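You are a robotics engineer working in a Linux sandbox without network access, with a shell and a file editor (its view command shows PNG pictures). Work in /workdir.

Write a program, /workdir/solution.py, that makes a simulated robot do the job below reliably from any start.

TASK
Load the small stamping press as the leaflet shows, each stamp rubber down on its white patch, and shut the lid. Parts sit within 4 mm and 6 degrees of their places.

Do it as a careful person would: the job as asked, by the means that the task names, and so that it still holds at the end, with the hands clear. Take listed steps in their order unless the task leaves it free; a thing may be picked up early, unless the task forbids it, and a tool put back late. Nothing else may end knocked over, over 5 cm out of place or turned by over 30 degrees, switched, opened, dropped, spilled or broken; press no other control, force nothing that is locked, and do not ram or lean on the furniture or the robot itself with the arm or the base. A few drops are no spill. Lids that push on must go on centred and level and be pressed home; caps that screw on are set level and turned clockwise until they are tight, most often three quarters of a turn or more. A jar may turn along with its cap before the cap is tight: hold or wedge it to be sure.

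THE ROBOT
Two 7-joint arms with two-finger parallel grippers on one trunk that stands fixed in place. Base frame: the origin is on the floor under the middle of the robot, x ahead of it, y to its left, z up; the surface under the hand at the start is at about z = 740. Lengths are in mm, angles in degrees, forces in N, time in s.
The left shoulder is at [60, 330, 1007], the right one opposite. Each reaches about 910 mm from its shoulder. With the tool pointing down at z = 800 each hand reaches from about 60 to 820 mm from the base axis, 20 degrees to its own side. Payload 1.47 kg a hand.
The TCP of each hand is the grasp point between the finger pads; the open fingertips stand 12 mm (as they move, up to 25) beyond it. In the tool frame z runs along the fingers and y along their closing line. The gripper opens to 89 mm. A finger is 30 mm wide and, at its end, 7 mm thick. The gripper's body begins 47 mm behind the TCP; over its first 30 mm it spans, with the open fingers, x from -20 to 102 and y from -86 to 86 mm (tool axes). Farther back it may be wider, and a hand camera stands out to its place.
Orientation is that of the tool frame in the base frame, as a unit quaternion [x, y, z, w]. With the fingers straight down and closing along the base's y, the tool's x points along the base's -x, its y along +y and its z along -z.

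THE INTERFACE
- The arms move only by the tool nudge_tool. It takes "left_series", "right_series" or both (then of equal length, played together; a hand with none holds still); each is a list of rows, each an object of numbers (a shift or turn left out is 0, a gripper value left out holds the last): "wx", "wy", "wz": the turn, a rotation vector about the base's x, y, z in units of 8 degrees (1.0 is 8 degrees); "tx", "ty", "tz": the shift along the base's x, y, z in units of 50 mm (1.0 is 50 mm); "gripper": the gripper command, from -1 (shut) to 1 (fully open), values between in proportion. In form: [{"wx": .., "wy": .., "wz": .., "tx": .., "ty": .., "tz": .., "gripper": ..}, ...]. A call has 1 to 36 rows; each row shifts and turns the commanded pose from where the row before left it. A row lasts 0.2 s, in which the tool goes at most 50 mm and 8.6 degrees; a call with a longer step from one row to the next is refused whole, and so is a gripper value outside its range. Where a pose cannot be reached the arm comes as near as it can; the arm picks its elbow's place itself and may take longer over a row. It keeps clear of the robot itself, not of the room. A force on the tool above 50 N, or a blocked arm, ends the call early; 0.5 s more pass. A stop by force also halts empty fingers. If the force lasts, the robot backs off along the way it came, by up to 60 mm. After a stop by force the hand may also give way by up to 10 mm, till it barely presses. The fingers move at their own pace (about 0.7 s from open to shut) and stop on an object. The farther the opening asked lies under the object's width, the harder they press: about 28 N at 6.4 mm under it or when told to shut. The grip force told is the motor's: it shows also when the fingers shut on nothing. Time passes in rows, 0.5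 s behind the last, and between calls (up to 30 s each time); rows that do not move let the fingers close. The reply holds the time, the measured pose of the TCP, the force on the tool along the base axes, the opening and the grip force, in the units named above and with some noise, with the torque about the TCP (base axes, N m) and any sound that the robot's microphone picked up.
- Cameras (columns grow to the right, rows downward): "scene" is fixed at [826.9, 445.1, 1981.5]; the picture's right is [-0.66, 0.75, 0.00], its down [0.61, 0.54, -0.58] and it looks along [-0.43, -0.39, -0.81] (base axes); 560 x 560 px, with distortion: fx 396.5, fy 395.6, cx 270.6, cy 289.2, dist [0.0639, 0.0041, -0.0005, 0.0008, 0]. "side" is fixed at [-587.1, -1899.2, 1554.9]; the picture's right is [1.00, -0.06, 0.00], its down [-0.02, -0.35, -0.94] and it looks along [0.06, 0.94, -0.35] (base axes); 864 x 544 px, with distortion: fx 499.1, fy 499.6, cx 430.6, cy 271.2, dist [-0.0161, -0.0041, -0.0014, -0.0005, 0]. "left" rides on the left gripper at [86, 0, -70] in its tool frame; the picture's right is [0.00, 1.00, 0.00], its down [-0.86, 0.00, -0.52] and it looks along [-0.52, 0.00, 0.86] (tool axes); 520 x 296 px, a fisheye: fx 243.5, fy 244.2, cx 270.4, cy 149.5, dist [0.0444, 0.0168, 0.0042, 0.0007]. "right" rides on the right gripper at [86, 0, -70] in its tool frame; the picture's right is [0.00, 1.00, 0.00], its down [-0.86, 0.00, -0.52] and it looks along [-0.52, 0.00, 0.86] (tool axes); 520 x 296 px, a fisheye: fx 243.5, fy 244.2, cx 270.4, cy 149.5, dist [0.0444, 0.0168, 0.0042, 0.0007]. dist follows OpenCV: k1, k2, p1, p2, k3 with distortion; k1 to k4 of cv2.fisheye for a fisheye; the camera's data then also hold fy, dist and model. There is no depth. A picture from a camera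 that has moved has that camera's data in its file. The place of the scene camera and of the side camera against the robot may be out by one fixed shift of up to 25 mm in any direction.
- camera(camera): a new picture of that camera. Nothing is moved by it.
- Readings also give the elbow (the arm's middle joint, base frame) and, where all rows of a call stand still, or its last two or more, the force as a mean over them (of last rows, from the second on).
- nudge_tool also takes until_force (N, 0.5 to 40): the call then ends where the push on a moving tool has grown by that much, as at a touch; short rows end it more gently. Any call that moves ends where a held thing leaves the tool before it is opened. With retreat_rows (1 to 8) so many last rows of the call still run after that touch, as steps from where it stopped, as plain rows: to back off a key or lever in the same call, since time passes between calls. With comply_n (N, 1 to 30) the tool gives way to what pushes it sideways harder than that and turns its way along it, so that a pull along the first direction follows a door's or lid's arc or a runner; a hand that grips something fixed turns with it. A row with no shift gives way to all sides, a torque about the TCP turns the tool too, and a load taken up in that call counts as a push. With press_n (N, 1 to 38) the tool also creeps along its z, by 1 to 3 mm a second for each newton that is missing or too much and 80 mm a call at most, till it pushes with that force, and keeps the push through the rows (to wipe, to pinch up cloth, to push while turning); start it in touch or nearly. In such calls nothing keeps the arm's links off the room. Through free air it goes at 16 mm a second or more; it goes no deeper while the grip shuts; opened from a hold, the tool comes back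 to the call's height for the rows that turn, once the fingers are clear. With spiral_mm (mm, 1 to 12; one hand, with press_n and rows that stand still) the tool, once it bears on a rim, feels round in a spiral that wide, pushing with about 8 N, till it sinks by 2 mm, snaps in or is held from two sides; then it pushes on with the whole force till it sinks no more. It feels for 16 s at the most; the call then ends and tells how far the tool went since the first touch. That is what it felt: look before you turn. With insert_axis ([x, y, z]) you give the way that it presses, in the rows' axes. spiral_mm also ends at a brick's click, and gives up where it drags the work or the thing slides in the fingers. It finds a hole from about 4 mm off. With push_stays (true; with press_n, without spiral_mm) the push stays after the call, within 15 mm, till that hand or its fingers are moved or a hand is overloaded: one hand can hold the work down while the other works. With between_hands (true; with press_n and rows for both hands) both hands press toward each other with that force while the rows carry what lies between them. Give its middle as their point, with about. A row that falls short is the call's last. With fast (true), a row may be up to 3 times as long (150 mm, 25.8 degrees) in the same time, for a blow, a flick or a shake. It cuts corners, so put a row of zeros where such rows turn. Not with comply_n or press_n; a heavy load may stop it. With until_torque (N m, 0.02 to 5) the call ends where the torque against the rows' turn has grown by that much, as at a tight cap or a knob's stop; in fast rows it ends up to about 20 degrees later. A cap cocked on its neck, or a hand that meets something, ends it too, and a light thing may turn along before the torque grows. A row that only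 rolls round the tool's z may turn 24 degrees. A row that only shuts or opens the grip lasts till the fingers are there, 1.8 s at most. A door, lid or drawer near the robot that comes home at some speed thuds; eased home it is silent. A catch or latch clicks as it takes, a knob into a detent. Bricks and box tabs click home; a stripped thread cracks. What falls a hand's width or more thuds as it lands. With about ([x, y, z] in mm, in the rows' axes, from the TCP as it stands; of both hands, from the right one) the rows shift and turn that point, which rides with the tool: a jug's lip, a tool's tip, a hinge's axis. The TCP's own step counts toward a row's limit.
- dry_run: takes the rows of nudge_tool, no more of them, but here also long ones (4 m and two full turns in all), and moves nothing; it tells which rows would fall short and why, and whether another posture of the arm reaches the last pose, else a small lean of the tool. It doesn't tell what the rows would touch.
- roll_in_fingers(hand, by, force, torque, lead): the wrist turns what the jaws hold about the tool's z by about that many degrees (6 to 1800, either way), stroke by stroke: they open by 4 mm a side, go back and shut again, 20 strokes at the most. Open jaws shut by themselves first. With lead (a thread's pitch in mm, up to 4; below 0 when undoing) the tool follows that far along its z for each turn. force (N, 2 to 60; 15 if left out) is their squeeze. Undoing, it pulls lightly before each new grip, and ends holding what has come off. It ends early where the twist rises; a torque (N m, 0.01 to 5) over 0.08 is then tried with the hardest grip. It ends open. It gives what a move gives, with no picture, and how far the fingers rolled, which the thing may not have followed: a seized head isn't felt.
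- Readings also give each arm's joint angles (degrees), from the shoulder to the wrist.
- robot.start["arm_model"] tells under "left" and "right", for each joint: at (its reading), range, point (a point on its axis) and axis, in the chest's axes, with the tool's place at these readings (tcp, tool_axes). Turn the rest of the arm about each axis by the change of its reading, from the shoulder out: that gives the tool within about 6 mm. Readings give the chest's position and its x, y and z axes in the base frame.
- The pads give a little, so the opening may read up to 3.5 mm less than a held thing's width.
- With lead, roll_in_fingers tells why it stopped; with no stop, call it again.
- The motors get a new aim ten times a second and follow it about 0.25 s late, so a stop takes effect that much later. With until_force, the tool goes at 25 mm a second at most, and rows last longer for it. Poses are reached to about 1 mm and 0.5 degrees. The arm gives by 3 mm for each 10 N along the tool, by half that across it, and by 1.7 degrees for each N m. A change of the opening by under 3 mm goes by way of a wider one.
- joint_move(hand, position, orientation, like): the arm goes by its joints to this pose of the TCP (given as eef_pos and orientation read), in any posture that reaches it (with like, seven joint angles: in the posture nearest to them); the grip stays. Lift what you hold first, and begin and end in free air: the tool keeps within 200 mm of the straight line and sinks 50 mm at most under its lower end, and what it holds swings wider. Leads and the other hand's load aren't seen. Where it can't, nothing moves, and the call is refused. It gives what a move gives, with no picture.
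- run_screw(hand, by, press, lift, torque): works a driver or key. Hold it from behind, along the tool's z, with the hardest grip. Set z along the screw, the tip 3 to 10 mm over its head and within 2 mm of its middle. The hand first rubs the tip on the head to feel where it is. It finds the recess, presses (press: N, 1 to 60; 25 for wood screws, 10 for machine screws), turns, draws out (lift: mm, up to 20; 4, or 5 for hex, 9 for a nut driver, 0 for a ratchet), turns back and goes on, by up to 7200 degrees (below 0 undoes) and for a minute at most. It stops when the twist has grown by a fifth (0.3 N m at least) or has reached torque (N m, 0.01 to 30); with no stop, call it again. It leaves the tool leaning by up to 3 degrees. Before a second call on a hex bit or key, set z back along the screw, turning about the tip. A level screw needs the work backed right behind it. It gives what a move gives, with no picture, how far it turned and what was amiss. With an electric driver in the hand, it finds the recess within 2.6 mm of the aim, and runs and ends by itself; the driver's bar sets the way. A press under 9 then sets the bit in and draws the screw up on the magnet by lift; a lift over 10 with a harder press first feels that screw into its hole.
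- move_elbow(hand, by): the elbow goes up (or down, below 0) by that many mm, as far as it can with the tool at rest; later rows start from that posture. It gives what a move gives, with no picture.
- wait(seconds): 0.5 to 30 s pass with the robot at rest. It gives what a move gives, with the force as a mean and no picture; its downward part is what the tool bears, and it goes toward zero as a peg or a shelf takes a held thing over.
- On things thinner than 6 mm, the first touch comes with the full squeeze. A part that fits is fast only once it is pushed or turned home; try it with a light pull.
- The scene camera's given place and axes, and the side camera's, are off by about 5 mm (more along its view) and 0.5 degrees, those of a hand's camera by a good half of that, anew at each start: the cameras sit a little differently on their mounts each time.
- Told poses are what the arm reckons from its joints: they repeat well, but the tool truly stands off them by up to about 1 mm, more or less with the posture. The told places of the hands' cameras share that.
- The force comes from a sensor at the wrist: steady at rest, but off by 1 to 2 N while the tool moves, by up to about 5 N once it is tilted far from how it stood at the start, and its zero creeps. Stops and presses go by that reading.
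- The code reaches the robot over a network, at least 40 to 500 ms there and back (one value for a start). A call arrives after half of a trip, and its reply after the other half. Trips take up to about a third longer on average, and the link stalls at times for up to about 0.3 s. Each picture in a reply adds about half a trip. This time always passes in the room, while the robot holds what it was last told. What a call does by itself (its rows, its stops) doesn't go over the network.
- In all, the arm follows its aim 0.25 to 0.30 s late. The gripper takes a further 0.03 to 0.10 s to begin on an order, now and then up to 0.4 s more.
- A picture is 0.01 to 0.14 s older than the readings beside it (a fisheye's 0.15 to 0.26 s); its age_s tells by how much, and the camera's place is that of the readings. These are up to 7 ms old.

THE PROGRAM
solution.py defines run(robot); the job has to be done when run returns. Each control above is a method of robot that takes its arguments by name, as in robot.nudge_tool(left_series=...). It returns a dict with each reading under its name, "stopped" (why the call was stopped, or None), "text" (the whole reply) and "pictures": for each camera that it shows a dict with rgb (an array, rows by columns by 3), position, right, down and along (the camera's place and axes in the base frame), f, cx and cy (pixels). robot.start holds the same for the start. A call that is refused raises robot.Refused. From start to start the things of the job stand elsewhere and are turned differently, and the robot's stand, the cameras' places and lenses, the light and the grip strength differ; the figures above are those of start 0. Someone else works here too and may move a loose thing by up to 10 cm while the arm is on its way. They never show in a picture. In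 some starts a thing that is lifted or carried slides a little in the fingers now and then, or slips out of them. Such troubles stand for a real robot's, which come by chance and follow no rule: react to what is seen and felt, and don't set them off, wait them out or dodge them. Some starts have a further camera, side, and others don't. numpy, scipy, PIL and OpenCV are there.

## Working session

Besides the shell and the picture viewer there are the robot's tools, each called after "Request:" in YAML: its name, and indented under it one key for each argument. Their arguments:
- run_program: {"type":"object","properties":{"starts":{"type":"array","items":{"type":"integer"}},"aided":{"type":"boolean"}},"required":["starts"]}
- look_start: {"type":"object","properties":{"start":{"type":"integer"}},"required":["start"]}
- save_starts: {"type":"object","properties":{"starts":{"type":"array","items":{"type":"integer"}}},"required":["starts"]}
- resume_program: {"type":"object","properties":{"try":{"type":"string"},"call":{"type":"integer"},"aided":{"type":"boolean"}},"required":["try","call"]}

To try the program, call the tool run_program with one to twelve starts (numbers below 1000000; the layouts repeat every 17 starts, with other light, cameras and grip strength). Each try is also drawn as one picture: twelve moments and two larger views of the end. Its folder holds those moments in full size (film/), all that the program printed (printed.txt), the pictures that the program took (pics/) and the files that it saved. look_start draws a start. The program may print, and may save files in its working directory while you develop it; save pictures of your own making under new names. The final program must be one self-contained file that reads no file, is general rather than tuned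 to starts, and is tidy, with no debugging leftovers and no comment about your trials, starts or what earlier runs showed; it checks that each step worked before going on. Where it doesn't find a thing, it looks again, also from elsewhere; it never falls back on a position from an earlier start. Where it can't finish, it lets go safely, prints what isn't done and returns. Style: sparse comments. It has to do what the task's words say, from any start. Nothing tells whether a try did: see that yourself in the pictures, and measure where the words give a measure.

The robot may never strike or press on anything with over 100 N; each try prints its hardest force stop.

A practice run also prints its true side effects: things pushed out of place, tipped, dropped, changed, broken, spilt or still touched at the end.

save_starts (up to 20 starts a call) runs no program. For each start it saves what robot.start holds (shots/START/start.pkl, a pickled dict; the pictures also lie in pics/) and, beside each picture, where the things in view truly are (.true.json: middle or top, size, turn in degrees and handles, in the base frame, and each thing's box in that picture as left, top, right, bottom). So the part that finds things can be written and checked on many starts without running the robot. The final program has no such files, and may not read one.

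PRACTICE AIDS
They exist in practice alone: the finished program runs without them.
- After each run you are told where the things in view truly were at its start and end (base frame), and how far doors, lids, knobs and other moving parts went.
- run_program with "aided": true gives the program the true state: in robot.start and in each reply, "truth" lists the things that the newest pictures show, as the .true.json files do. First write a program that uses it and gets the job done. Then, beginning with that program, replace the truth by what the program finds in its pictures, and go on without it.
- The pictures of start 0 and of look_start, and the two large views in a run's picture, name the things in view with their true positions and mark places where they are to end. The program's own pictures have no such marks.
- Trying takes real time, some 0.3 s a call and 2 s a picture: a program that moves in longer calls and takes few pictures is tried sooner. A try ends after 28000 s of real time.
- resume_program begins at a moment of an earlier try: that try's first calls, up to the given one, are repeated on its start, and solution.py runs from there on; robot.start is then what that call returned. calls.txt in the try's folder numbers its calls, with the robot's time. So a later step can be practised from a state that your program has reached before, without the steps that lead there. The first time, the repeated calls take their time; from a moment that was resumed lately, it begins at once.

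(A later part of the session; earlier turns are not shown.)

```bash
cd /workdir; cat dev/p2c.py dev/p2e.py; cat dev/h.py; ls runs/054_start311 runs/054_start311/pics | head -40
```

```text
# ---------------------------------------------------------------- finding the stamps and magnets

def ellipse(x, y, a, b, turn=0.0):
    t = np.arange(0, 360, 10)
    return np.c_[a * cos(t), b * sin(t)] @ rot(Z, turn)[:2, :2].T + (x, y)


def bar(x0, y0, x1, y1, width):
    side = unit((y0 - y1, x1 - x0)) * width / 2
    return np.array([(x0, y0) + side, (x1, y1) + side, (x1, y1) - side, (x0, y0) - side])


def mirrored(*points):
    return np.array(list(points) + [(-x, y) for x, y in reversed(points) if x], float)


def paint(shapes, half, fine):
    """Fills polygons given in mm into a mask laid out like plane((0, 0), half, 1 / fine)."""
    mask = np.zeros([int(2 * h * fine) + 1 for h in half[::-1]], np.uint8)
    for shape in shapes:
        cv2.fillPoly(mask, [np.int32((shape + half) * fine * 16)], 1, shift=4)
    return mask


def contour_edges(mask, half, fine, height, spacing):
    edges = []
    for contour in cv2.findContours(mask, cv2.RETR_LIST, cv2.CHAIN_APPROX_NONE)[0]:
        points = np.c_[contour[:, 0] / fine - half, np.full(len(contour), height)]
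        ahead, behind = np.roll(points, -fine // 2, 0) - points, points - np.roll(points, fine // 2, 0)
        for i in range(0, len(points), int(spacing * fine)):
            if len(points) > 2 * fine and unit(ahead[i]) @ unit(behind[i]) > 0.85:
                along = unit(ahead[i] + behind[i])
                edges.append((points[i], along, np.cross(Z, along)))
    return np.array(edges)


class Kind:
    """A small part. Its frame is in its middle, with its top at z = 4 and its picture upright along y."""
    least_match, least_fit, rolls, tip_gap = 0.55, 0.55, (0,), 2.0

    def __init__(self, name, shape, grips, symmetry):
        self.name, self.shape, self.grips, self.symmetry = name, np.asarray(shape, float), grips, symmetry
        self.half = (int(np.linalg.norm(self.shape, axis=1).max()) + 5,) * 2

    def spot(self, view, near, radius, step):
        """Matches the part's top in a level cut through `near`. Returns (score, pose) pairs, best first."""
        n, size = int(self.half[0] / step), int(radius / step)
        values, seen = view.sample(plane(near, ((n + size) * step,) * 2, step, near[2] + 4), self.features(view))
        values = values.reshape(*seen.shape, -1)
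        if not seen.any():
            return []
        values = np.where(seen[..., None], values - values[seen].mean(0), 0).astype(np.float32)
        squares, yaws, scores = (values ** 2).sum(2), np.arange(0, self.symmetry, 7.5), []
        for yaw in yaws:
            turn = cv2.getRotationMatrix2D((8 * self.half[0],) * 2, -yaw, 1 / (8 * step))
            turn[:, 2] += n - 8 * self.half[0]
            layers = cv2.warpAffine(self.template(step), turn, (2 * n + 1,) * 2)
            weight = layers[..., -1] / layers[..., -1].sum()
            pattern = layers[..., :-1] - np.tensordot(weight, layers[..., :-1], 2)
            mean = cv2.filter2D(values, -1, weight).reshape(values.shape)
            spread = cv2.filter2D(squares, -1, weight) - (mean ** 2).sum(2)
            power = np.tensordot(weight, pattern ** 2, 2).sum()
            match = cv2.matchTemplate(values, pattern * weight[..., None], cv2.TM_CCORR)
            scores.append(match / np.sqrt(power * (np.maximum(spread[n:-n, n:-n], 0) + 0.04 * power)))
        best, which = np.max(scores, 0), np.argmax(scores, 0)
        peaks = np.argwhere((best > self.least_match) & (best == ndimage.maximum_filter(best, int(11 / step) | 1)))
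        found = [(float(best[r, c]), Pose.flat(*(near + vec(c - size, r - size, 0) * step), yaws[which[r, c]]))
                 for r, c in peaks if seen[r + n, c + n]]
        return sorted(found, key=lambda f: -f[0])

    def like(self, pose, other):
        """The pose that looks the same as `pose` and is turned least from `other`."""
        turn = wrap(other.yaw - pose.yaw)
        return pose @ Pose.flat(0, 0, 0, turn - wrap(turn, self.symmetry))

    @staticmethod
    def doubt(views, pose):
        return 0.0


class Stamp(Kind):
    def __init__(self, name, shape, grips, symmetry, colour, ink, white=()):
        super().__init__(f"the {name} stamp", shape, grips, symmetry)
        self.colour = vec(*colour)
        self.body = paint([self.shape], self.half, 8)
        self.ink = paint(ink, self.half, 8) & ~paint(white, self.half, 8)
        self.edges = [contour_edges(mask, self.half[0], 8, 4, 1.5) for mask in (self.body, self.ink)]
        self.patch = contour_edges(paint([1.06 * self.shape], self.half, 8), self.half[0], 8, -4, 2)

    @staticmethod
    def features(view):
        return np.dstack([view.logs.mean(2), 1.5 * view.hue])

    @cache
    def template(self, step):
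        blank = np.where(self.body[..., None], vec(215, 212, 200), vec(150, 120, 90))
        rgb = np.where(self.ink[..., None], self.colour, blank)
        logs = np.log(cv2.GaussianBlur(rgb, (0, 0), 5 * step) + 12)
        weight = cv2.dilate(self.body, cv2.getStructuringElement(cv2.MORPH_ELLIPSE, (25, 25)))
        return np.dstack([logs.mean(2), 1.5 * (logs[..., ::2] - logs[..., 1:2]), weight]).astype(np.float32)

    def marks(self, view, pose, reach):
        white = view.rgb.min(2)
        return [find_edges(view, pose, self.edges[0], white, reach, 8),
                find_edges(view, pose, self.edges[1], -white, reach, 8)]

    def patch_marks(self, view, pose, reach):
        return [find_edges(view, pose, self.patch, -view.hue.min(-1), reach, 0.03)]


class Magnet(Kind):
    least_match, rolls, tip_gap = 0.5, (0, 90, -90), 3.0

    @staticmethod
    def features(view):
        red, _, blue = np.moveaxis(view.rgb * view.arm.gain, 2, 0)
        return (np.maximum(blue - red, 0) / 60).astype(np.float32)

    def spot(self, view, near, radius, step):
        """A faint match, as at the edge of the green mat, counts less."""
        face, teal_face = plane((0, 0), (14, 2), 2, 4), self.features(view)
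        found = [(score * float(ramp(view.sample(pose @ face, teal_face)[0].mean(), 0, 0.5)), pose)
                 for score, pose in super().spot(view, near, radius, step)]
        return sorted((f for f in found if f[0] > self.least_match), key=lambda f: -f[0])

    @cache
    def template(self, step):
        body = paint([self.shape * (1, 0.75)], self.half, 8)
        weight = cv2.dilate(body, cv2.getStructuringElement(cv2.MORPH_ELLIPSE, (81, 81)))
        return np.dstack([cv2.GaussianBlur(body.astype(np.float32), (0, 0), 12), weight]).astype(np.float32)

    def marks(self, view, pose, reach):
        """Only the teal face that points up shows clearly."""
        side = np.sign(pose.R[2, 1])
        edges = (outline((19.7, 5.75, 4), Z * 100, 1.5) if abs(pose.R[2, 1]) < 0.7
                 else outline((19.7, 6, 2.3), Y * side * 100, 1.5, Z * 1.5))
        return [find_edges(view, pose, edges, self.features(view), reach, 0.1)]

    @staticmethod
    def doubt(views, pose):
        """How far the upright faces of a magnet on its side differ from teal top and bare metal underside."""
        total = 0.0
        for view in views:
            sight = unit(view.camera().p - pose.p) @ pose.R[:, 2]
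            if abs(pose.R[2, 1]) > 0.7 and abs(sight) > 0.15:
                hue, _ = view.sample(pose @ plane((0, 0), (16, 2), 2, 4 * np.sign(sight)), view.hue)
                total += np.sign(sight) * (ramp(hue[..., 0], -0.3, 0.0).mean() - 0.5) * 0.2
        return total


def heart_shape():
    t = np.arange(0, 360, 6)
    return 0.69 * np.c_[16 * sin(t) ** 3, 13 * cos(t) - 5 * cos(2 * t) - 2 * cos(3 * t) - cos(4 * t)] + (0, 1.7)


def star_shape(*radii):
    t = 90 + np.arange(0, 360, 72 // len(radii))
    return np.c_[cos(t), sin(t)] * np.tile(radii, 5)[:, None]


def thank_you():
    stems = [(-27.2, -4.7, 3), (-22.5, -4.7, 4.7), (-18.6, -4.7, 1.4), (-15.8, -4.4, -1.6), (-12.2, -4.7, 1.2),
             (-8.4, -4.7, 1.9), (-4.5, -4.7, 1.4), (-0.8, -4.7, 4.7), (16.7, -3.6, 0.8), (20.3, -3.6, 0.8),
             (23.7, -4.2, 1.9), (27.7, -4.7, 1.9)]
    strokes = [(-28.5, 1.4, -25, 1.4, 0.9), (-22, 1, -19, 1.4, 1), (-16, 1.3, -12.5, 1.5, 0.9),
               (-16, -1.4, -12, -1.1, 0.8), (-16, -4.4, -12, -4.2, 0.8), (-8, 1, -5, 1.4, 1), (0, -1.6, 3.5, 1.7, 0.9),
               (1.2, -1.2, 4, -4.7, 1.7), (9.6, 1.9, 12.3, -4.2, 1.7), (14.6, 1.9, 11, -6.8, 0.9),
               (17, 1.5, 20, 1.5, 0.9), (17, -4.3, 20, -4.3, 0.9), (24, -4.3, 27, -3.8, 1)]
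    return [bar(x, low, x, high, 1.8) for x, low, high in stems] + [bar(*s) for s in strokes]


STAR = Stamp("star", star_shape(16), range(18, 180, 36), 72, (110, 55, 140), [star_shape(14.1, 6.3)])
BUTTERFLY = Stamp("butterfly", mirrored((16.9, 13), (17, 2), (11, -13)), (90,), 360, (55, 90, 165),
                  [ellipse(s * x, y, r, r) for s in (-1, 1) for x, y, r in ((7.4, 4.6, 6.8), (5.6, -4.9, 5.1))])
DAISY = Stamp("daisy", ellipse(0, 0, 20, 20), range(0, 180, 30), 45, (195, 120, 35),
              [ellipse(11.7 * cos(t), 11.7 * sin(t), 6.3, 4.2, t) for t in range(0, 360, 45)] + [ellipse(0, 0, 9, 9)],
              [np.r_[ellipse(0, 0, 5.6, 5.6)[[*range(36), 0]], ellipse(0, 0, 4.1, 4.1)[[*range(36), 0]]]])
GREETING = Stamp("greeting", mirrored((33, 9), (33, -9)), (90,), 360, (35, 35, 35), thank_you())
LEAF = Stamp("leaf", mirrored((0, 20), (7, 12), (10, 0), (7, -12), (0, -20)), (14, 166), 180, (55, 115, 55),
             [ellipse(0, 0, 7.5, 17.4)], [bar(0, -18, 0, 18, 1), bar(-8, 0, 8, 0, 0.8)])
HEART = Stamp("heart", mirrored((8, 12.5), (13, 6.3), (10.7, -2.8), (0, -12.5)), (90,), 360, (185, 45, 75),
              [heart_shape()])
MAGNET = Magnet("a magnet", mirrored((20, 6), (20, -6)), (90, 0), 180)


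def crossing(views, points):
    """Where the lines of sight to the points come nearest each other, and how near."""
    eyes = [view.camera().p for view in views]
    across = [np.eye(3) - np.outer(d, d) for d in (unit(point - eye) for point, eye in zip(points, eyes))]
    middle = np.linalg.solve(sum(across), sum(a @ eye for a, eye in zip(across, eyes)))
    return middle, 2 * np.linalg.norm(across[0] @ (middle - eyes[0]))


def locate(views, kind, guess, radius):
    """The part's full pose from two close views, or None."""
    pairs = []
    for (s, a), (t, b) in itertools.product(*(kind.spot(view, guess.p, radius, 1.25)[:4] for view in views)):
        top, gap = crossing(views, [a.p + 4 * Z, b.p + 4 * Z])
        if gap < 7 and TABLE - 6 < top[2] < TABLE + 40 and abs(wrap(a.yaw - b.yaw, min(kind.symmetry, 180))) < 25:
            pairs.append((s + t - np.linalg.norm(top - guess.p) / 100, Pose(top - 4 * Z, (a if s > t else b).R)))
    for _, pose in sorted(pairs, key=lambda f: -f[0])[:3]:
        starts = [pose @ Pose(np.zeros(3), rot(Z, turn)) for turn in ((0, 180) if kind is GREETING else (0,))]
        starts += [pose @ Pose(vec(0, np.sign(roll) * 1.5, -2), rot(X, roll)) for roll in kind.rolls if roll]
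        fits = [fit_marks(views, start, kind.marks, (5, 5, 6, 1 if kind is MAGNET else 10, 12, 10), (8, 4, 2, 2))
                for start in starts]
        pose, share = max(fits, key=lambda f: f[1] - kind.doubt(views, f[0]))
        if share > kind.least_fit:
            return kind.like(pose, guess), share
    return None


# ---------------------------------------------------------------- where the small parts go and how they are held

CARD_TOP, CORNERED = 750.3, Pose.flat(*(CARD.half[:2] - WELL))
HINGE, LID_TOP, OPEN, RAISED = vec(96, 0, 759), 766.0, 178.0, 45.0
TAB, TAB_HALF = vec(-194, 0, 2.8), (7, 24, 4)


@dataclass(eq=False)
class Place:
    """Where a part belongs, measured from the middle of the card."""
    kind: Kind
    pose: Pose


PLACES = [Place(kind, Pose.flat(x, y, CARD_TOP + (3 if kind is MAGNET else 4), yaw)) for kind, x, y, yaw in (
    (MAGNET, -26, 87, 0), (MAGNET, 29, 87, 0), (MAGNET, 63, 45, 90), (MAGNET, 63, -45, 90),
    (STAR, 31.3, 3.7, 0), (BUTTERFLY, 29.4, 55.3, -15), (DAISY, -21.8, 42.4, 0),
    (GREETING, 2.2, -58.3, 0), (LEAF, -35.2, -15.9, 20), (HEART, -0.9, -16.3, 0))]
KINDS = list(dict.fromkeys(place.kind for place in PLACES))


class Column:
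    """The room in and under a convex body."""

    def __init__(self, corners):
        self.sides, self.top = ConvexHull(corners[:, :2]).equations, corners[:, 2].max()

    def beside(self, points):
        return (points[..., :2] @ self.sides[:, :2].T + self.sides[:, 2]).max(-1)

    def distance(self, points):
        return np.maximum(self.beside(points), points[..., 2] - self.top).min()


@cache
def finger_points(opening):
    rings = [(x, y * thick, up) for up, thick in ((0, 7), (5, 7), (11, 13), (18, 13), (30, 16))
             for x in range(-15, 16, 3) for y in (0, 0.5, 1)]
    return np.array([(x, s * (opening / 2 + y), tip_reach(opening) - up) for x, y, up in rings for s in (-1, 1)])


def lowest_corner(R, opening):
    """The point between the fingertips' lowest corners, in the tool frame."""
    return vec(-15 * np.sign(R[2, 0].round(3)), 0, tip_reach(opening))


@dataclass
class Grip:
    tool: Pose
    width: float
    cost: float


@dataclass(eq=False)
class Part:
    kind: Kind
    pose: Pose
    score: float = 1.0
    blocked: tuple = ()
    doubted: bool = False

    @property
    def on_side(self):
        return abs(self.pose.R[2, 1]) > 0.7

    @property
    def tilted(self):
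        return np.abs(self.pose.R[2]).max() < cos(3)

    def corners(self, pose=None):
        return (pose or self.pose) @ np.array([(*xy, z) for xy in self.kind.shape for z in (-4, 4)])

    def grip(self, closing, lean=0.0, offset=0.0):
        """The fingers close along that direction, lean about it and end a little above the part's foot."""
        resting = Pose(np.zeros(3), rot(X, 90 * np.sign(self.pose.R[2, 1]) * self.on_side))
        corners, level = self.corners(resting), rot(Z, closing - 90)
        R, span = level @ rot(Y, lean) @ DOWN, corners @ level[:, 1]
        corner = lowest_corner(R, np.ptp(span))
        p = level @ vec(offset, (span.max() + span.min()) / 2, 0) - R @ (corner * (min(1, abs(lean) / 35), 1, 1))
        p[2] = corners[:, 2].min() + self.kind.tip_gap - R[2] @ corner
        cost = abs(lean) / 12 + abs(offset) / 9 + (self.kind is MAGNET and closing % 180 == 0) * 2
        return Grip(resting.inv @ Pose(p, R), round(np.ptp(span)), cost)

    def grips(self, by_the_end=False):
        def ways(closing):
            length = np.ptp(self.corners(Pose.flat(0, 0, 0, -closing))[:, 1])
            others = [(0, 9), (15, 0), (30, 0), (42, 0)]
            if by_the_end:
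                others += [(0, length / 2 + 8), (0, length / 4 + 9), (30, length / 2 - 5), (30, 5 - length / 2)]
            return [(0, 0)] + [(s * lean, s * offset) for lean, offset in others for s in (-1, 1)]

        return [self.grip(closing + turn, *way)
                for closing in self.kind.grips for turn in (0, 180) for way in ways(closing)]

    def risk(self, fingers):
        """How likely fingers at those points are stopped by an unseen straight step that stopped the earlier ones."""
        def stopped(points):
            low = points[points[:, 2] < self.corners()[:, 2].min() + 9]
            beyond = (low @ sides).max(0, initial=-np.inf) - (self.corners() @ sides).max(0)
            return ramp(beyond - np.arange(0, 18, 1.5)[:, None], -1.5, 1)

        if not self.blocked:
            return 0.0
        sides = np.array([rot(Z, turn) @ X for turn in range(0, 360, 10)]).T
        weight = np.prod([stopped(points) + 0.003 for points in self.blocked], 0)
        return (weight * stopped(fingers)).sum() / weight.sum()


@dataclass
class Move:
    arm: Arm
    q: np.ndarray
    grip: Grip
    goal: Pose
    opening: float
    height: float


def carried(take, put, grip, height):
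    """Tool poses for a carry with the part's middle at that height."""
    return [tool + Z * (height - (tool @ grip.tool.inv).p[2]) for tool in (take, put)]


def levelled(pose):
    """Takes a slight tilt for an error of measurement."""
    up = pose.R[:, np.abs(pose.R[2]).argmax()]
    axis = np.cross(up * np.sign(up[2]), Z)
    return pose if np.linalg.norm(axis) > sin(7) else Pose(pose.p, rot(axis, np.degrees(1)) @ pose.R)


def plain(view, points):
    """Where a level grid of 5 mm shows nothing but bare table, mat or board for 45 mm around."""
    looks = cv2.GaussianBlur(np.dstack([view.hue, 0.3 * view.logs.mean(2)]), (0, 0), 1.5)
    values, seen = view.sample(points, looks)
    disc = cv2.getStructuringElement(cv2.MORPH_ELLIPSE, (19, 19))
    even = (cv2.morphologyEx(values, cv2.MORPH_GRADIENT, disc) < 0.14).all(-1)
    return even & (cv2.erode(np.uint8(seen), disc) > 0) & (view.sample(points, grey(view))[0] < 0.5)
import sys,pickle,glob,time,types
sys.path.insert(0,'/workdir/dev')
from ut import save,grid,gam
import os
PARTS=[f for f in ('p1','p2a','p2','p2c','p2d','p2e','p3','p3b','p3c') if os.path.exists(f'/workdir/dev/{f}.py')]
exec(compile(''.join(open(f'/workdir/dev/{f}.py').read() for f in PARTS),'/tmp/all.py','exec'))
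open('/tmp/all.py','w').write(''.join(open(f'/workdir/dev/{f}.py').read() for f in PARTS))
def TRACE(*a): pass
np.set_printoptions(suppress=True,precision=2,linewidth=200)
def loadrun(d):
    D=pickle.load(open(d+'/log.pkl','rb'))
    arms={s:types.SimpleNamespace(side=s,mount=np.zeros(6),gain=np.ones(3)) for s in ('left','right')}
    views=[]
    for e in D['log']:
        v=View(e['pic'],arms[e['side']],Pose(*e['tool']),e['opening']); v.tag=e['tag']; v.extra=e.get('extra'); v.truth=e['truth']; views.append(v)
    T={}
    for t in list(D['truth'])+[t for e in D['log'] for t in (e['truth'] or [])]: T.setdefault((t['name'],tuple(t['centre'])),t)
    return arms,views,list(T.values())
def named(T,n): return [t for t in T if n in t['name']]
def true_press(T):
    pr=named(T,'stamping press')[0]; return Pose.flat(*pr['centre'][:2],0,pr['yaw'])@Pose.flat(-3.5,0)
RUNS=[d for d in sorted(glob.glob('/workdir/runs/01[01]_start*')) if os.path.exists(d+'/log.pkl') and os.path.getsize(d+'/log.pkl')>1e6]
def u8(x): return np.clip(x,0,255).astype(np.uint8)
def starts(d,arms):
    out=[]
    for s in ('left','right'):
        import json
        p=json.load(open(f'{d}/pics/000_{s}.json')); p['rgb']=cv2.imread(f'{d}/pics/000_{s}.png')[...,::-1]
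        R=np.array([p['right'],p['down'],p['along']]).T@np.array([[0,1,0],[-0.8556,0,-0.5176],[-0.5176,0,0.8556]])
        v=View(p,arms[s],Pose(np.array(p['position'])-R@CAMERA_AT,R),88.8); v.tag='start'; out.append(v); arms[s].gain=measure_cast(v)
    return out
def calibrated(d):
    arms,views,T=loadrun(d); S=starts(d,arms)
    c=find_press(S+[v for v in views if v.tag=='survey'][:2]); P={}
    for s in ('right','left'):
        P[s],q=fit_marks([v for v in views if v.tag in('press','survey') and v.arm.side==s],c,press_marks,(20,20,0,0,0,5),(12,8,4,2,2),True)
    return arms,views,T,S,P
NAMED=dict(star=STAR,butterfly=BUTTERFLY,daisy=DAISY,greeting=GREETING,leaf=LEAF,heart=HEART)
def tilt(p): return np.degrees(np.arccos(np.clip(p.R[2,2],-1,1)))
def overlay(v,items,c,half=60,s=3):
    u=v.project(c); x,y=int(u[0])-half,int(u[1])-half
    M=np.array([[s,0,-x*s],[0,s,-y*s]],float); im=cv2.warpAffine(gam(u8(v.rgb),.8),M,(2*half*s,2*half*s),flags=cv2.INTER_CUBIC)
    for pts in items:
        for q in v.project(pts): cv2.circle(im,(int(round((q[0]-x)*s)),int(round((q[1]-y)*s))),1,(255,0,0),-1)
    return im
def replay(d):
    arms,views,T=loadrun(d); D=pickle.load(open(d+'/log.pkl','rb'))['log']
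    for v,e in zip(views,D):
        v.t=e['t']; v.press=e['press'] and Pose(*e['press']); v.card=e['card'] and Pose(*e['card']); v.arm.mount,v.arm.gain=e['extra']
    return arms,views,T
runs/054_start311:
calls.txt
film
film.png
log.pkl
pics
printed.txt
solution.py
trace.txt

runs/054_start311/pics:
000_left.json
000_left.png
000_right.json
000_right.png
000_scene.json
000_scene.png
000_side.json
000_side.png
001_left.json
001_left.png
002_right.json
002_right.png
010_right.json
010_right.png
013_right.json
013_right.png
017_right.json
017_right.png
022_left.json
022_left.png
026_left.json
026_left.png
030_left.json
030_left.png
035_left.json
035_left.png
040_left.json
040_left.png
043_left.json
```

```bash
cd /workdir; cat dev/p1.py
```

```text
"""Loads the small stamping press as its leaflet shows and shuts the lid.

Lengths are in mm and angles in degrees. The press frame has its origin in the middle of the well,
x toward the hinge and the red dot at (-x, -y); heights are always those of the base frame.
"""
import itertools
from contextlib import contextmanager, suppress
from dataclasses import dataclass
from functools import cache, cached_property

import cv2
import numpy as np
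from scipy import ndimage
from scipy.optimize import least_squares
from scipy.spatial import ConvexHull
from scipy.spatial.transform import Rotation

X, Y, Z = np.eye(3)
DOWN = np.diag([-1.0, 1.0, -1.0])
TABLE = 740.0
CAMERA_AT, WRIST = np.array([86.0, 0.0, -70.0]), np.array([0.0, 0.0, -247.0])


class Trouble(Exception):
    """A step that could not be carried out."""


class Miss(Trouble):
    """A try that failed and may be repeated after a new look."""


# ---------------------------------------------------------------- geometry

def vec(*values):
    return np.array(values, float)


def unit(v):
    return np.asarray(v, float) / np.linalg.norm(v)


def rot(axis, degrees):
    return cv2.Rodrigues(np.asarray(axis, float) * np.radians(degrees))[0]


def turn_of(R):
    return np.degrees(Rotation.from_matrix(R).as_rotvec())


def wrap(angle, period=360.0):
    return (angle + period / 2) % period - period / 2


def heading(v):
    return float(np.degrees(np.arctan2(v[1], v[0])))


def cos(degrees):
    return np.cos(np.radians(degrees))


def sin(degrees):
    return np.sin(np.radians(degrees))


@dataclass
class Pose:
    p: np.ndarray
    R: np.ndarray

    @staticmethod
    def flat(x, y, z=0.0, yaw=0.0):
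        return Pose(vec(x, y, z), rot(Z, yaw))

    def __matmul__(self, other):
        if isinstance(other, Pose):
            return Pose(self.p + self.R @ other.p, self.R @ other.R)
        return np.asarray(other, float) @ self.R.T + self.p

    def __add__(self, shift):
        return Pose(self.p + shift, self.R)

    @property
    def inv(self):
        return Pose(-self.R.T @ self.p, self.R.T)

    @property
    def yaw(self):
        return heading(self.R[:, 0])

    def toward(self, other, share):
        turn = turn_of(other.R @ self.R.T)
        return Pose(self.p + share * (other.p - self.p), rot(turn, share) @ self.R)

    def gap(self, other):
        """Horizontal distance and turn about the vertical from here to the other pose."""
        return float(np.linalg.norm((other.p - self.p)[:2])), float(wrap(other.yaw - self.yaw))


@dataclass
class Box:
    pose: Pose
    half: tuple

    def distance(self, points):
        d = np.abs(self.pose.inv @ points) - self.half
        return np.linalg.norm(np.maximum(d, 0), axis=-1) + np.minimum(d.max(-1), 0)

    def corners(self):
        return self.pose @ (np.array(list(itertools.product((-1, 1), repeat=3))) * self.half)

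    @cached_property
    def top(self):
        return self.corners()[:, 2].max()


# ---------------------------------------------------------------- the arms

def tip_reach(opening):
    """How far the fingertips stand beyond the TCP."""
    return float(np.sqrt(55.0 ** 2 - (opening / 2 - 8.5) ** 2) - 29.5)


def hand_spheres(opening):
    knuckle = [(0, s * (44 + 0.38 * opening), -42 - 0.25 * opening, 10) for s in (-1, 1)]
    return np.array(knuckle + [(0, -25, -72, 30), (0, 25, -72, 30), (0, -14, -120, 38), (0, 14, -120, 38),
                               (-42, 0, -100, 24), (0, 0, -175, 46), (0, 0, -235, 50), (88, 0, -82, 22)], float)


def finger_spheres(opening):
    return np.array([(x, s * (opening / 2 + 5), z, 9) for x in (-8, 8) for s in (-1, 1)
                     for z in (-12, tip_reach(opening) - 8)], float)


def rows_between(a, b, count):
    step = np.r_[(b.p - a.p) / 50, turn_of(b.R @ a.R.T) / 8] / count
    return [dict(zip(("tx", "ty", "tz", "wx", "wy", "wz"), step.tolist()))] * count


def emptied(reply):
    """Whether the call was stopped because something left the fingers, which may be told a call late."""
    return "left the tool" in (reply["stopped"] or "")


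class Chain:
    """Kinematics of one arm."""

    def __init__(self, model, chest):
        self.at = np.array(model["at"])
        self.range = np.array(model["range"])
        self.points = chest @ np.array(model["point"])
        self.axes = np.array([unit(chest.R @ a) for a in model["axis"]])
        self.tool = chest @ Pose(np.array(model["tcp"]),
                                 Rotation.from_matrix(np.array(model["tool_axes"]).T).as_matrix())
        self.shoulder = self.points[0]

    def forward(self, q):
        R, t, points, axes = np.eye(3), np.zeros(3), np.empty((7, 3)), np.empty((7, 3))
        for i, turn in enumerate(self.axes * np.radians(q - self.at)[:, None]):
            points[i], axes[i] = R @ self.points[i] + t, R @ self.axes[i]
            R = R @ cv2.Rodrigues(turn)[0]
            t = points[i] - R @ self.points[i]
        return Pose(t, R) @ self.tool, points, axes

    def inverse(self, goal, q, fixed=None):
        q = np.array(q, float)
        for _ in range(30):
            tool, points, axes = self.forward(q)
            error = np.r_[(goal.p - tool.p) / 300, cv2.Rodrigues(goal.R @ tool.R.T)[0].ravel()]
            if np.abs(error).max() < 2e-3:
                return q
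            J = np.r_[np.cross(axes, tool.p - points).T / 300, axes.T]
            if fixed is not None:
                J[:, fixed] = 0
            error *= min(1.0, 0.5 / np.linalg.norm(error))
            q += np.degrees(J.T @ np.linalg.solve(J @ J.T + 2e-3 * np.eye(6), error))
        return None

    def postures(self, goal):
        """Joint angles that reach the goal, the elbow highest first."""
        wrist = goal @ WRIST - self.shoulder
        if np.linalg.norm(wrist) > 725:
            return
        sense = np.sign(self.axes[0, 2])
        q = vec(sense * heading(wrist), np.linalg.norm(wrist) / 7 - 58, 0, 195 - np.linalg.norm(wrist) / 5, 0, 70, 0)
        tool, _, axes = self.forward(q)
        q[6] = turn_of(goal.R @ tool.R.T) @ axes[6]
        middle = self.inverse(goal, q, fixed=2)
        last = {s: q if middle is None else middle for s in (-1, 0, 1)}
        for swivel in (0, 20, -20, 40, -40, 60, -60, 80, -80):
            seed = last[np.sign(swivel)].copy()
            seed[0] -= (swivel - seed[2]) * cos(seed[1])
            seed[2] = swivel
            found = self.inverse(goal, seed, fixed=2)
            if found is not None:
                last[np.sign(swivel)] = found
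                yield np.r_[found[:6], wrap(found[6])]

    def slack(self, q):
        """Degrees to the nearest joint limit or to the stretched elbow."""
        return float(min((q - self.range[:, 0]).min(), (self.range[:, 1] - q).min(), q[3] - 32))

    def spheres(self, q, hand):
        """The elbow's housing stands out along its axis, and the forearm's own axis passes the elbow by."""
        tool, points, axes = self.forward(q)
        shoulder, elbow, wrist = points[[0, 3, 5]]
        bend = wrist + 0.65 * axes[4] * ((elbow - wrist) @ axes[4])
        upper = [np.r_[shoulder + s * (elbow - shoulder), 72] for s in (0.3, 0.65, 1.0)]
        fore = [np.r_[elbow + s * (wrist - elbow), 62] for s in (0.25, 0.5, 0.75, 1.0)]
        housing = [np.r_[middle + side * out * axes[3], radius] for side in (-1, 1)
                   for middle, out, radius in ((elbow, 52, 55), ((elbow + bend) / 2, 40, 50), (bend, 15, 48))]
        return np.r_[upper, fore, housing, np.c_[tool @ hand[:, :3], hand[:, 3]]]


class Arm:
    def __init__(self, robot, side, state, room):
        self.robot, self.side, self.state, self.room = robot, side, state, room
        chest = Pose(np.array(state["chest position"]), np.array(state["chest axes"]).T)
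        self.chain = Chain(state["arm_model"][side], chest)
        self.aim = self.pose
        self.mount, self.gain = np.zeros(6), np.ones(3)
        self.other = None
        self.settled, self.parked, self.busy, self.loaded = True, False, False, False
        self.rest = Pose(vec(260, 390 if side == "left" else -390, 1080), rot(Z, 180) @ DOWN)
        self.rest_q = next(self.chain.postures(self.rest))

    def _read(self, name):
        return np.array(self.state[f"{self.side}_{name}"], float)

    @property
    def pose(self):
        return Pose(self._read("eef_pos"), Rotation.from_quat(self._read("orientation")).as_matrix())

    @property
    def q(self):
        return self._read("joint angles")

    @property
    def force(self):
        return self._read("ft_force")

    @property
    def opening(self):
        return float(self._read("opening"))

    def _call(self, control, **arguments):
        reply = getattr(self.robot, control)(**arguments)
        self.state.update(reply)
        return reply

    # planning

    def body(self, q=None):
        return self.chain.spheres(self.q if q is None else q, hand_spheres(self.opening))

    def room_for(self, q, hand, beside):
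        """The arm's distances from the spheres beside it, from the table and from each thing of the room."""
        own = self.chain.spheres(q, hand)
        apart = np.linalg.norm(own[:, None, :3] - beside[:, :3], axis=2) - own[:, 3:] - beside[:, 3]
        return vec(apart.min() - 10, (own[:, 2] - own[:, 3]).min() - TABLE,
                   *((box.distance(own[:, :3]) - own[:, 3]).min() for box in self.room.values() if box))

    def plan(self, poses, opening, beside=None):
        """The best first posture for following the poses, as (cost, first joint angles, last ones), or None."""
        if max(np.linalg.norm(pose @ WRIST - self.chain.shoulder) for pose in poses) > 725:
            return None
        if beside is None:
            beside = self.other.body(None if self.other.busy else self.other.rest_q)
        path = [poses[0]]
        for a, b in zip(poses, poses[1:]):
            n = int(max(np.linalg.norm(b.p - a.p) / 80, np.linalg.norm(turn_of(b.R @ a.R.T)) / 40)) + 1
            path += [a.toward(b, (i + 1) / n) for i in range(n)]
        hand, best = hand_spheres(opening), None
        for box in filter(None, self.room.values()):
            spheres = np.r_[hand, finger_spheres(opening) - (0, 0, 0, 5)] if box.top > TABLE + 40 else hand
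            if (box.distance(np.array([pose @ spheres[:, :3] for pose in path])) - spheres[:, 3]).min() < 5:
                return None
        for first in self.chain.postures(poses[0]):
            q, slack, room = first, 90.0, 90.0
            for pose in path:
                q = self.chain.inverse(pose, q)
                if q is None:
                    break
                slack, room = min(slack, self.chain.slack(q)), min(room, *self.room_for(q, hand, beside))
                if slack < 4 or room < 5:
                    break
            else:
                cost = abs(first[2]) / 40 + max(0, 22 - slack) / 5 + max(0, 25 - room) / 10
                if best is None or cost < best[0]:
                    best = cost, first, q
            if best is not None and best[0] <= abs(first[2]) / 40 + 0.5:
                break
        return best

    def _way_is_free(self, way, hand):
        def lowest(q):
            spheres = self.chain.spheres(q, hand)
            return (spheres[:, 2] - spheres[:, 3]).min()

        beside, ends = self.other.body(), (way[0], way[-1])
        least = np.min([self.room_for(q, hand, beside) - 2 for q in ends], 0).clip(max=15)
        for a, b in zip(way, way[1:]):
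            floor = min(TABLE + 45, lowest(a) - 2, lowest(b) - 2)
            for share in np.linspace(0, 1, int(np.abs(b - a).max() / 6) + 3)[1:]:
                q = a + share * (b - a)
                if lowest(q) < floor or (self.room_for(q, hand, beside) < least).any():
                    return False
        return True

    def _raised(self, q, rise):
        tool = self.chain.forward(q)[0]
        out = (tool.p - self.chain.shoulder) * (1, 1, 0)
        raised = self.chain.inverse(tool + (Z * rise - unit(out) * 0.6 * rise * (np.linalg.norm(out) > 480)), q)
        return raised if raised is not None and self.chain.slack(raised) > 1 else None

    def _ways(self, q):
        """Lists of postures to pass through on the way to q, the simplest first."""
        for rises in sorted(itertools.product((0, 50, 120, 200), repeat=2), key=sum):
            vias = [self._raised(end, rise) for end, rise in zip((self.q, q), rises) if rise]
            if all(via is not None for via in vias):
                yield vias
        lifts = [via for via in (self._raised(end, 50) for end in (self.q, q)) if via is not None]
        noise = np.random.default_rng(0)
        for i in range(120):
            via = self.q + noise.uniform(0.2, 0.8) * (q - self.q) + noise.normal(0, 10 + i / 4, 7)
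            if self.chain.slack(via) > 8:
                yield [via]
                yield lifts[:1] + [via] + lifts[1:]

    # moving

    def travel(self, goal, q, load=()):
        """Goes through free air to the goal, in the posture q. The load is given as spheres in the tool frame."""
        if goal is not self.rest and not self.other.busy:
            self.other.park()
        hand = np.vstack([hand_spheres(self.opening), finger_spheres(self.opening), *load])
        for vias in self._ways(q):
            if self._way_is_free([self.q] + vias + [q], hand):
                try:
                    for via in vias:
                        self._joint_move(self.chain.forward(via)[0], via)
                    self._joint_move(goal, q)
                    return
                except self.robot.Refused:
                    continue
        raise Trouble(f"the {self.side} arm finds no free way")

    def park(self):
        if not self.parked:
            self.travel(self.rest, self.rest_q)
            self.parked = True

    def _joint_move(self, goal, q):
        for _ in range(2):
            reply = self._call("joint_move", hand=self.side, position=goal.p.tolist(),
                               orientation=Rotation.from_matrix(goal.R).as_quat().tolist(), like=q.tolist())
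            if not emptied(reply):
                break
        self.aim, self.settled, self.parked = self.pose if reply["stopped"] else goal, False, False
        if reply["stopped"]:
            raise Trouble(f"the {self.side} arm was stopped on its way: {reply['stopped']}")

    def reach(self, *choices):
        """Goes to the first of the poses that can be reached and opens the fingers out of the camera's way."""
        for goal in choices:
            plan = self.plan([goal], 89)
            if plan is not None:
                self.travel(goal, plan[1])
                if self.opening < 85:
                    self.grip(89)
                return True
        return False

    def follow(self, *poses, speed=150.0, guard=None):
        """Moves the tool straight through the poses. Returns why it was stopped, or None."""
        rows = []
        for a, b in zip((self.aim,) + poses, poses):
            count = max(np.linalg.norm(b.p - a.p) / (0.2 * speed), np.linalg.norm(turn_of(b.R @ a.R.T)) / 8)
            rows += rows_between(a, b, int(count) + 1)
        extra = {} if guard is None else {"until_force": guard}
        self.settled = self.parked = False
        for i in range(0, len(rows), 36):
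            reply = self._call("nudge_tool", **{f"{self.side}_series": rows[i:i + 36]}, **extra)
            if reply["stopped"]:
                self.aim = self.pose
                if emptied(reply) and not self.loaded and len(poses) == 1:
                    return self.follow(*poses, speed=speed, guard=guard)
                return reply["stopped"]
        self.aim = poses[-1] if np.linalg.norm(poses[-1].p - self.pose.p) < 4 else self.pose
        return None

    def wipe(self, goal, force):
        """Keeps pressing down with that force on the way to the goal."""
        count = min(int(np.abs(self.aim.gap(goal)).max() / 1.5) + 1, 24)
        rows = rows_between(self.aim, self.aim, 8) + rows_between(self.aim, goal, count) + rows_between(goal, goal, 4)
        self._call("nudge_tool", **{f"{self.side}_series": rows}, press_n=force, insert_axis=[0, 0, -1])
        self.aim = self.pose

    def trim(self, goal, within=0.5):
        """Takes out what the last move left over."""
        for _ in range(3):
            now = self.pose
            turn = goal.R @ now.R.T
            if np.linalg.norm(goal.p - now.p) < within and np.linalg.norm(turn_of(turn)) < 0.3:
                break
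            self.follow(Pose(self.aim.p + 0.8 * (goal.p - now.p), rot(turn_of(turn), 0.8) @ self.aim.R), speed=30)
            self.aim = goal

    def touch(self, shift, speed=6.0, force=2.0):
        """Feels its way along the shift. Returns how far it got before a touch, or None."""
        start = self.aim
        return (self.pose.p - start.p) @ unit(shift) if self.follow(start + shift, speed=speed, guard=force) else None

    def grip(self, opening):
        self._call("nudge_tool", **{f"{self.side}_series": [{"gripper": float(np.clip(opening / 44.5 - 1, -1, 1))}]})
        return self.opening

    def let_go(self):
        """Sets down whatever is held and rises."""
        if self.loaded:
            self.touch(Z * (TABLE - self.aim.p[2]), speed=25, force=3)
            self.grip(self.opening + 8)
        self.loaded = self.busy = False
        if self.aim.p[2] < TABLE + 150:
            self.follow(self.aim + Z * 60, speed=25, guard=8)

    def look(self):
        if not self.settled:
            self._call("wait", seconds=0.5)
            self.settled = True
        picture = self._call("camera", camera=self.side)["pictures"][self.side]
        return View(picture, self, self.pose, self.opening)


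# ---------------------------------------------------------------- pictures

class View:
    """One picture of a hand camera, placed with the arm's measured camera mount."""

    def __init__(self, picture, arm, tool, opening):
        self.rgb = np.ascontiguousarray(picture["rgb"]).astype(np.float32)
        self.arm, self.tool, self.opening = arm, tool, opening
        axes = np.array([picture["right"], picture["down"], picture["along"]], float).T
        self.told = Pose(tool @ CAMERA_AT, Rotation.from_matrix(axes).as_matrix())
        self.focal = vec(picture["f"], picture.get("fy", picture["f"]))
        self.centre = vec(picture["cx"], picture["cy"])
        self.dist = np.array(picture["dist"], float)

    def camera(self, mount=None):
        mount = self.arm.mount if mount is None else mount
        return self.told @ Pose(mount[:3], rot(mount[3:], 1))

    def project(self, points, mount=None):
        q = self.camera(mount).inv @ points
        r = np.hypot(q[..., 0], q[..., 1]) + 1e-9
        t = np.minimum(np.arctan2(r, q[..., 2]), 1.5)
        return q[..., :2] * (t * np.polyval(np.r_[self.dist[::-1], 1], t * t) / r)[..., None] * self.focal + self.centre
```

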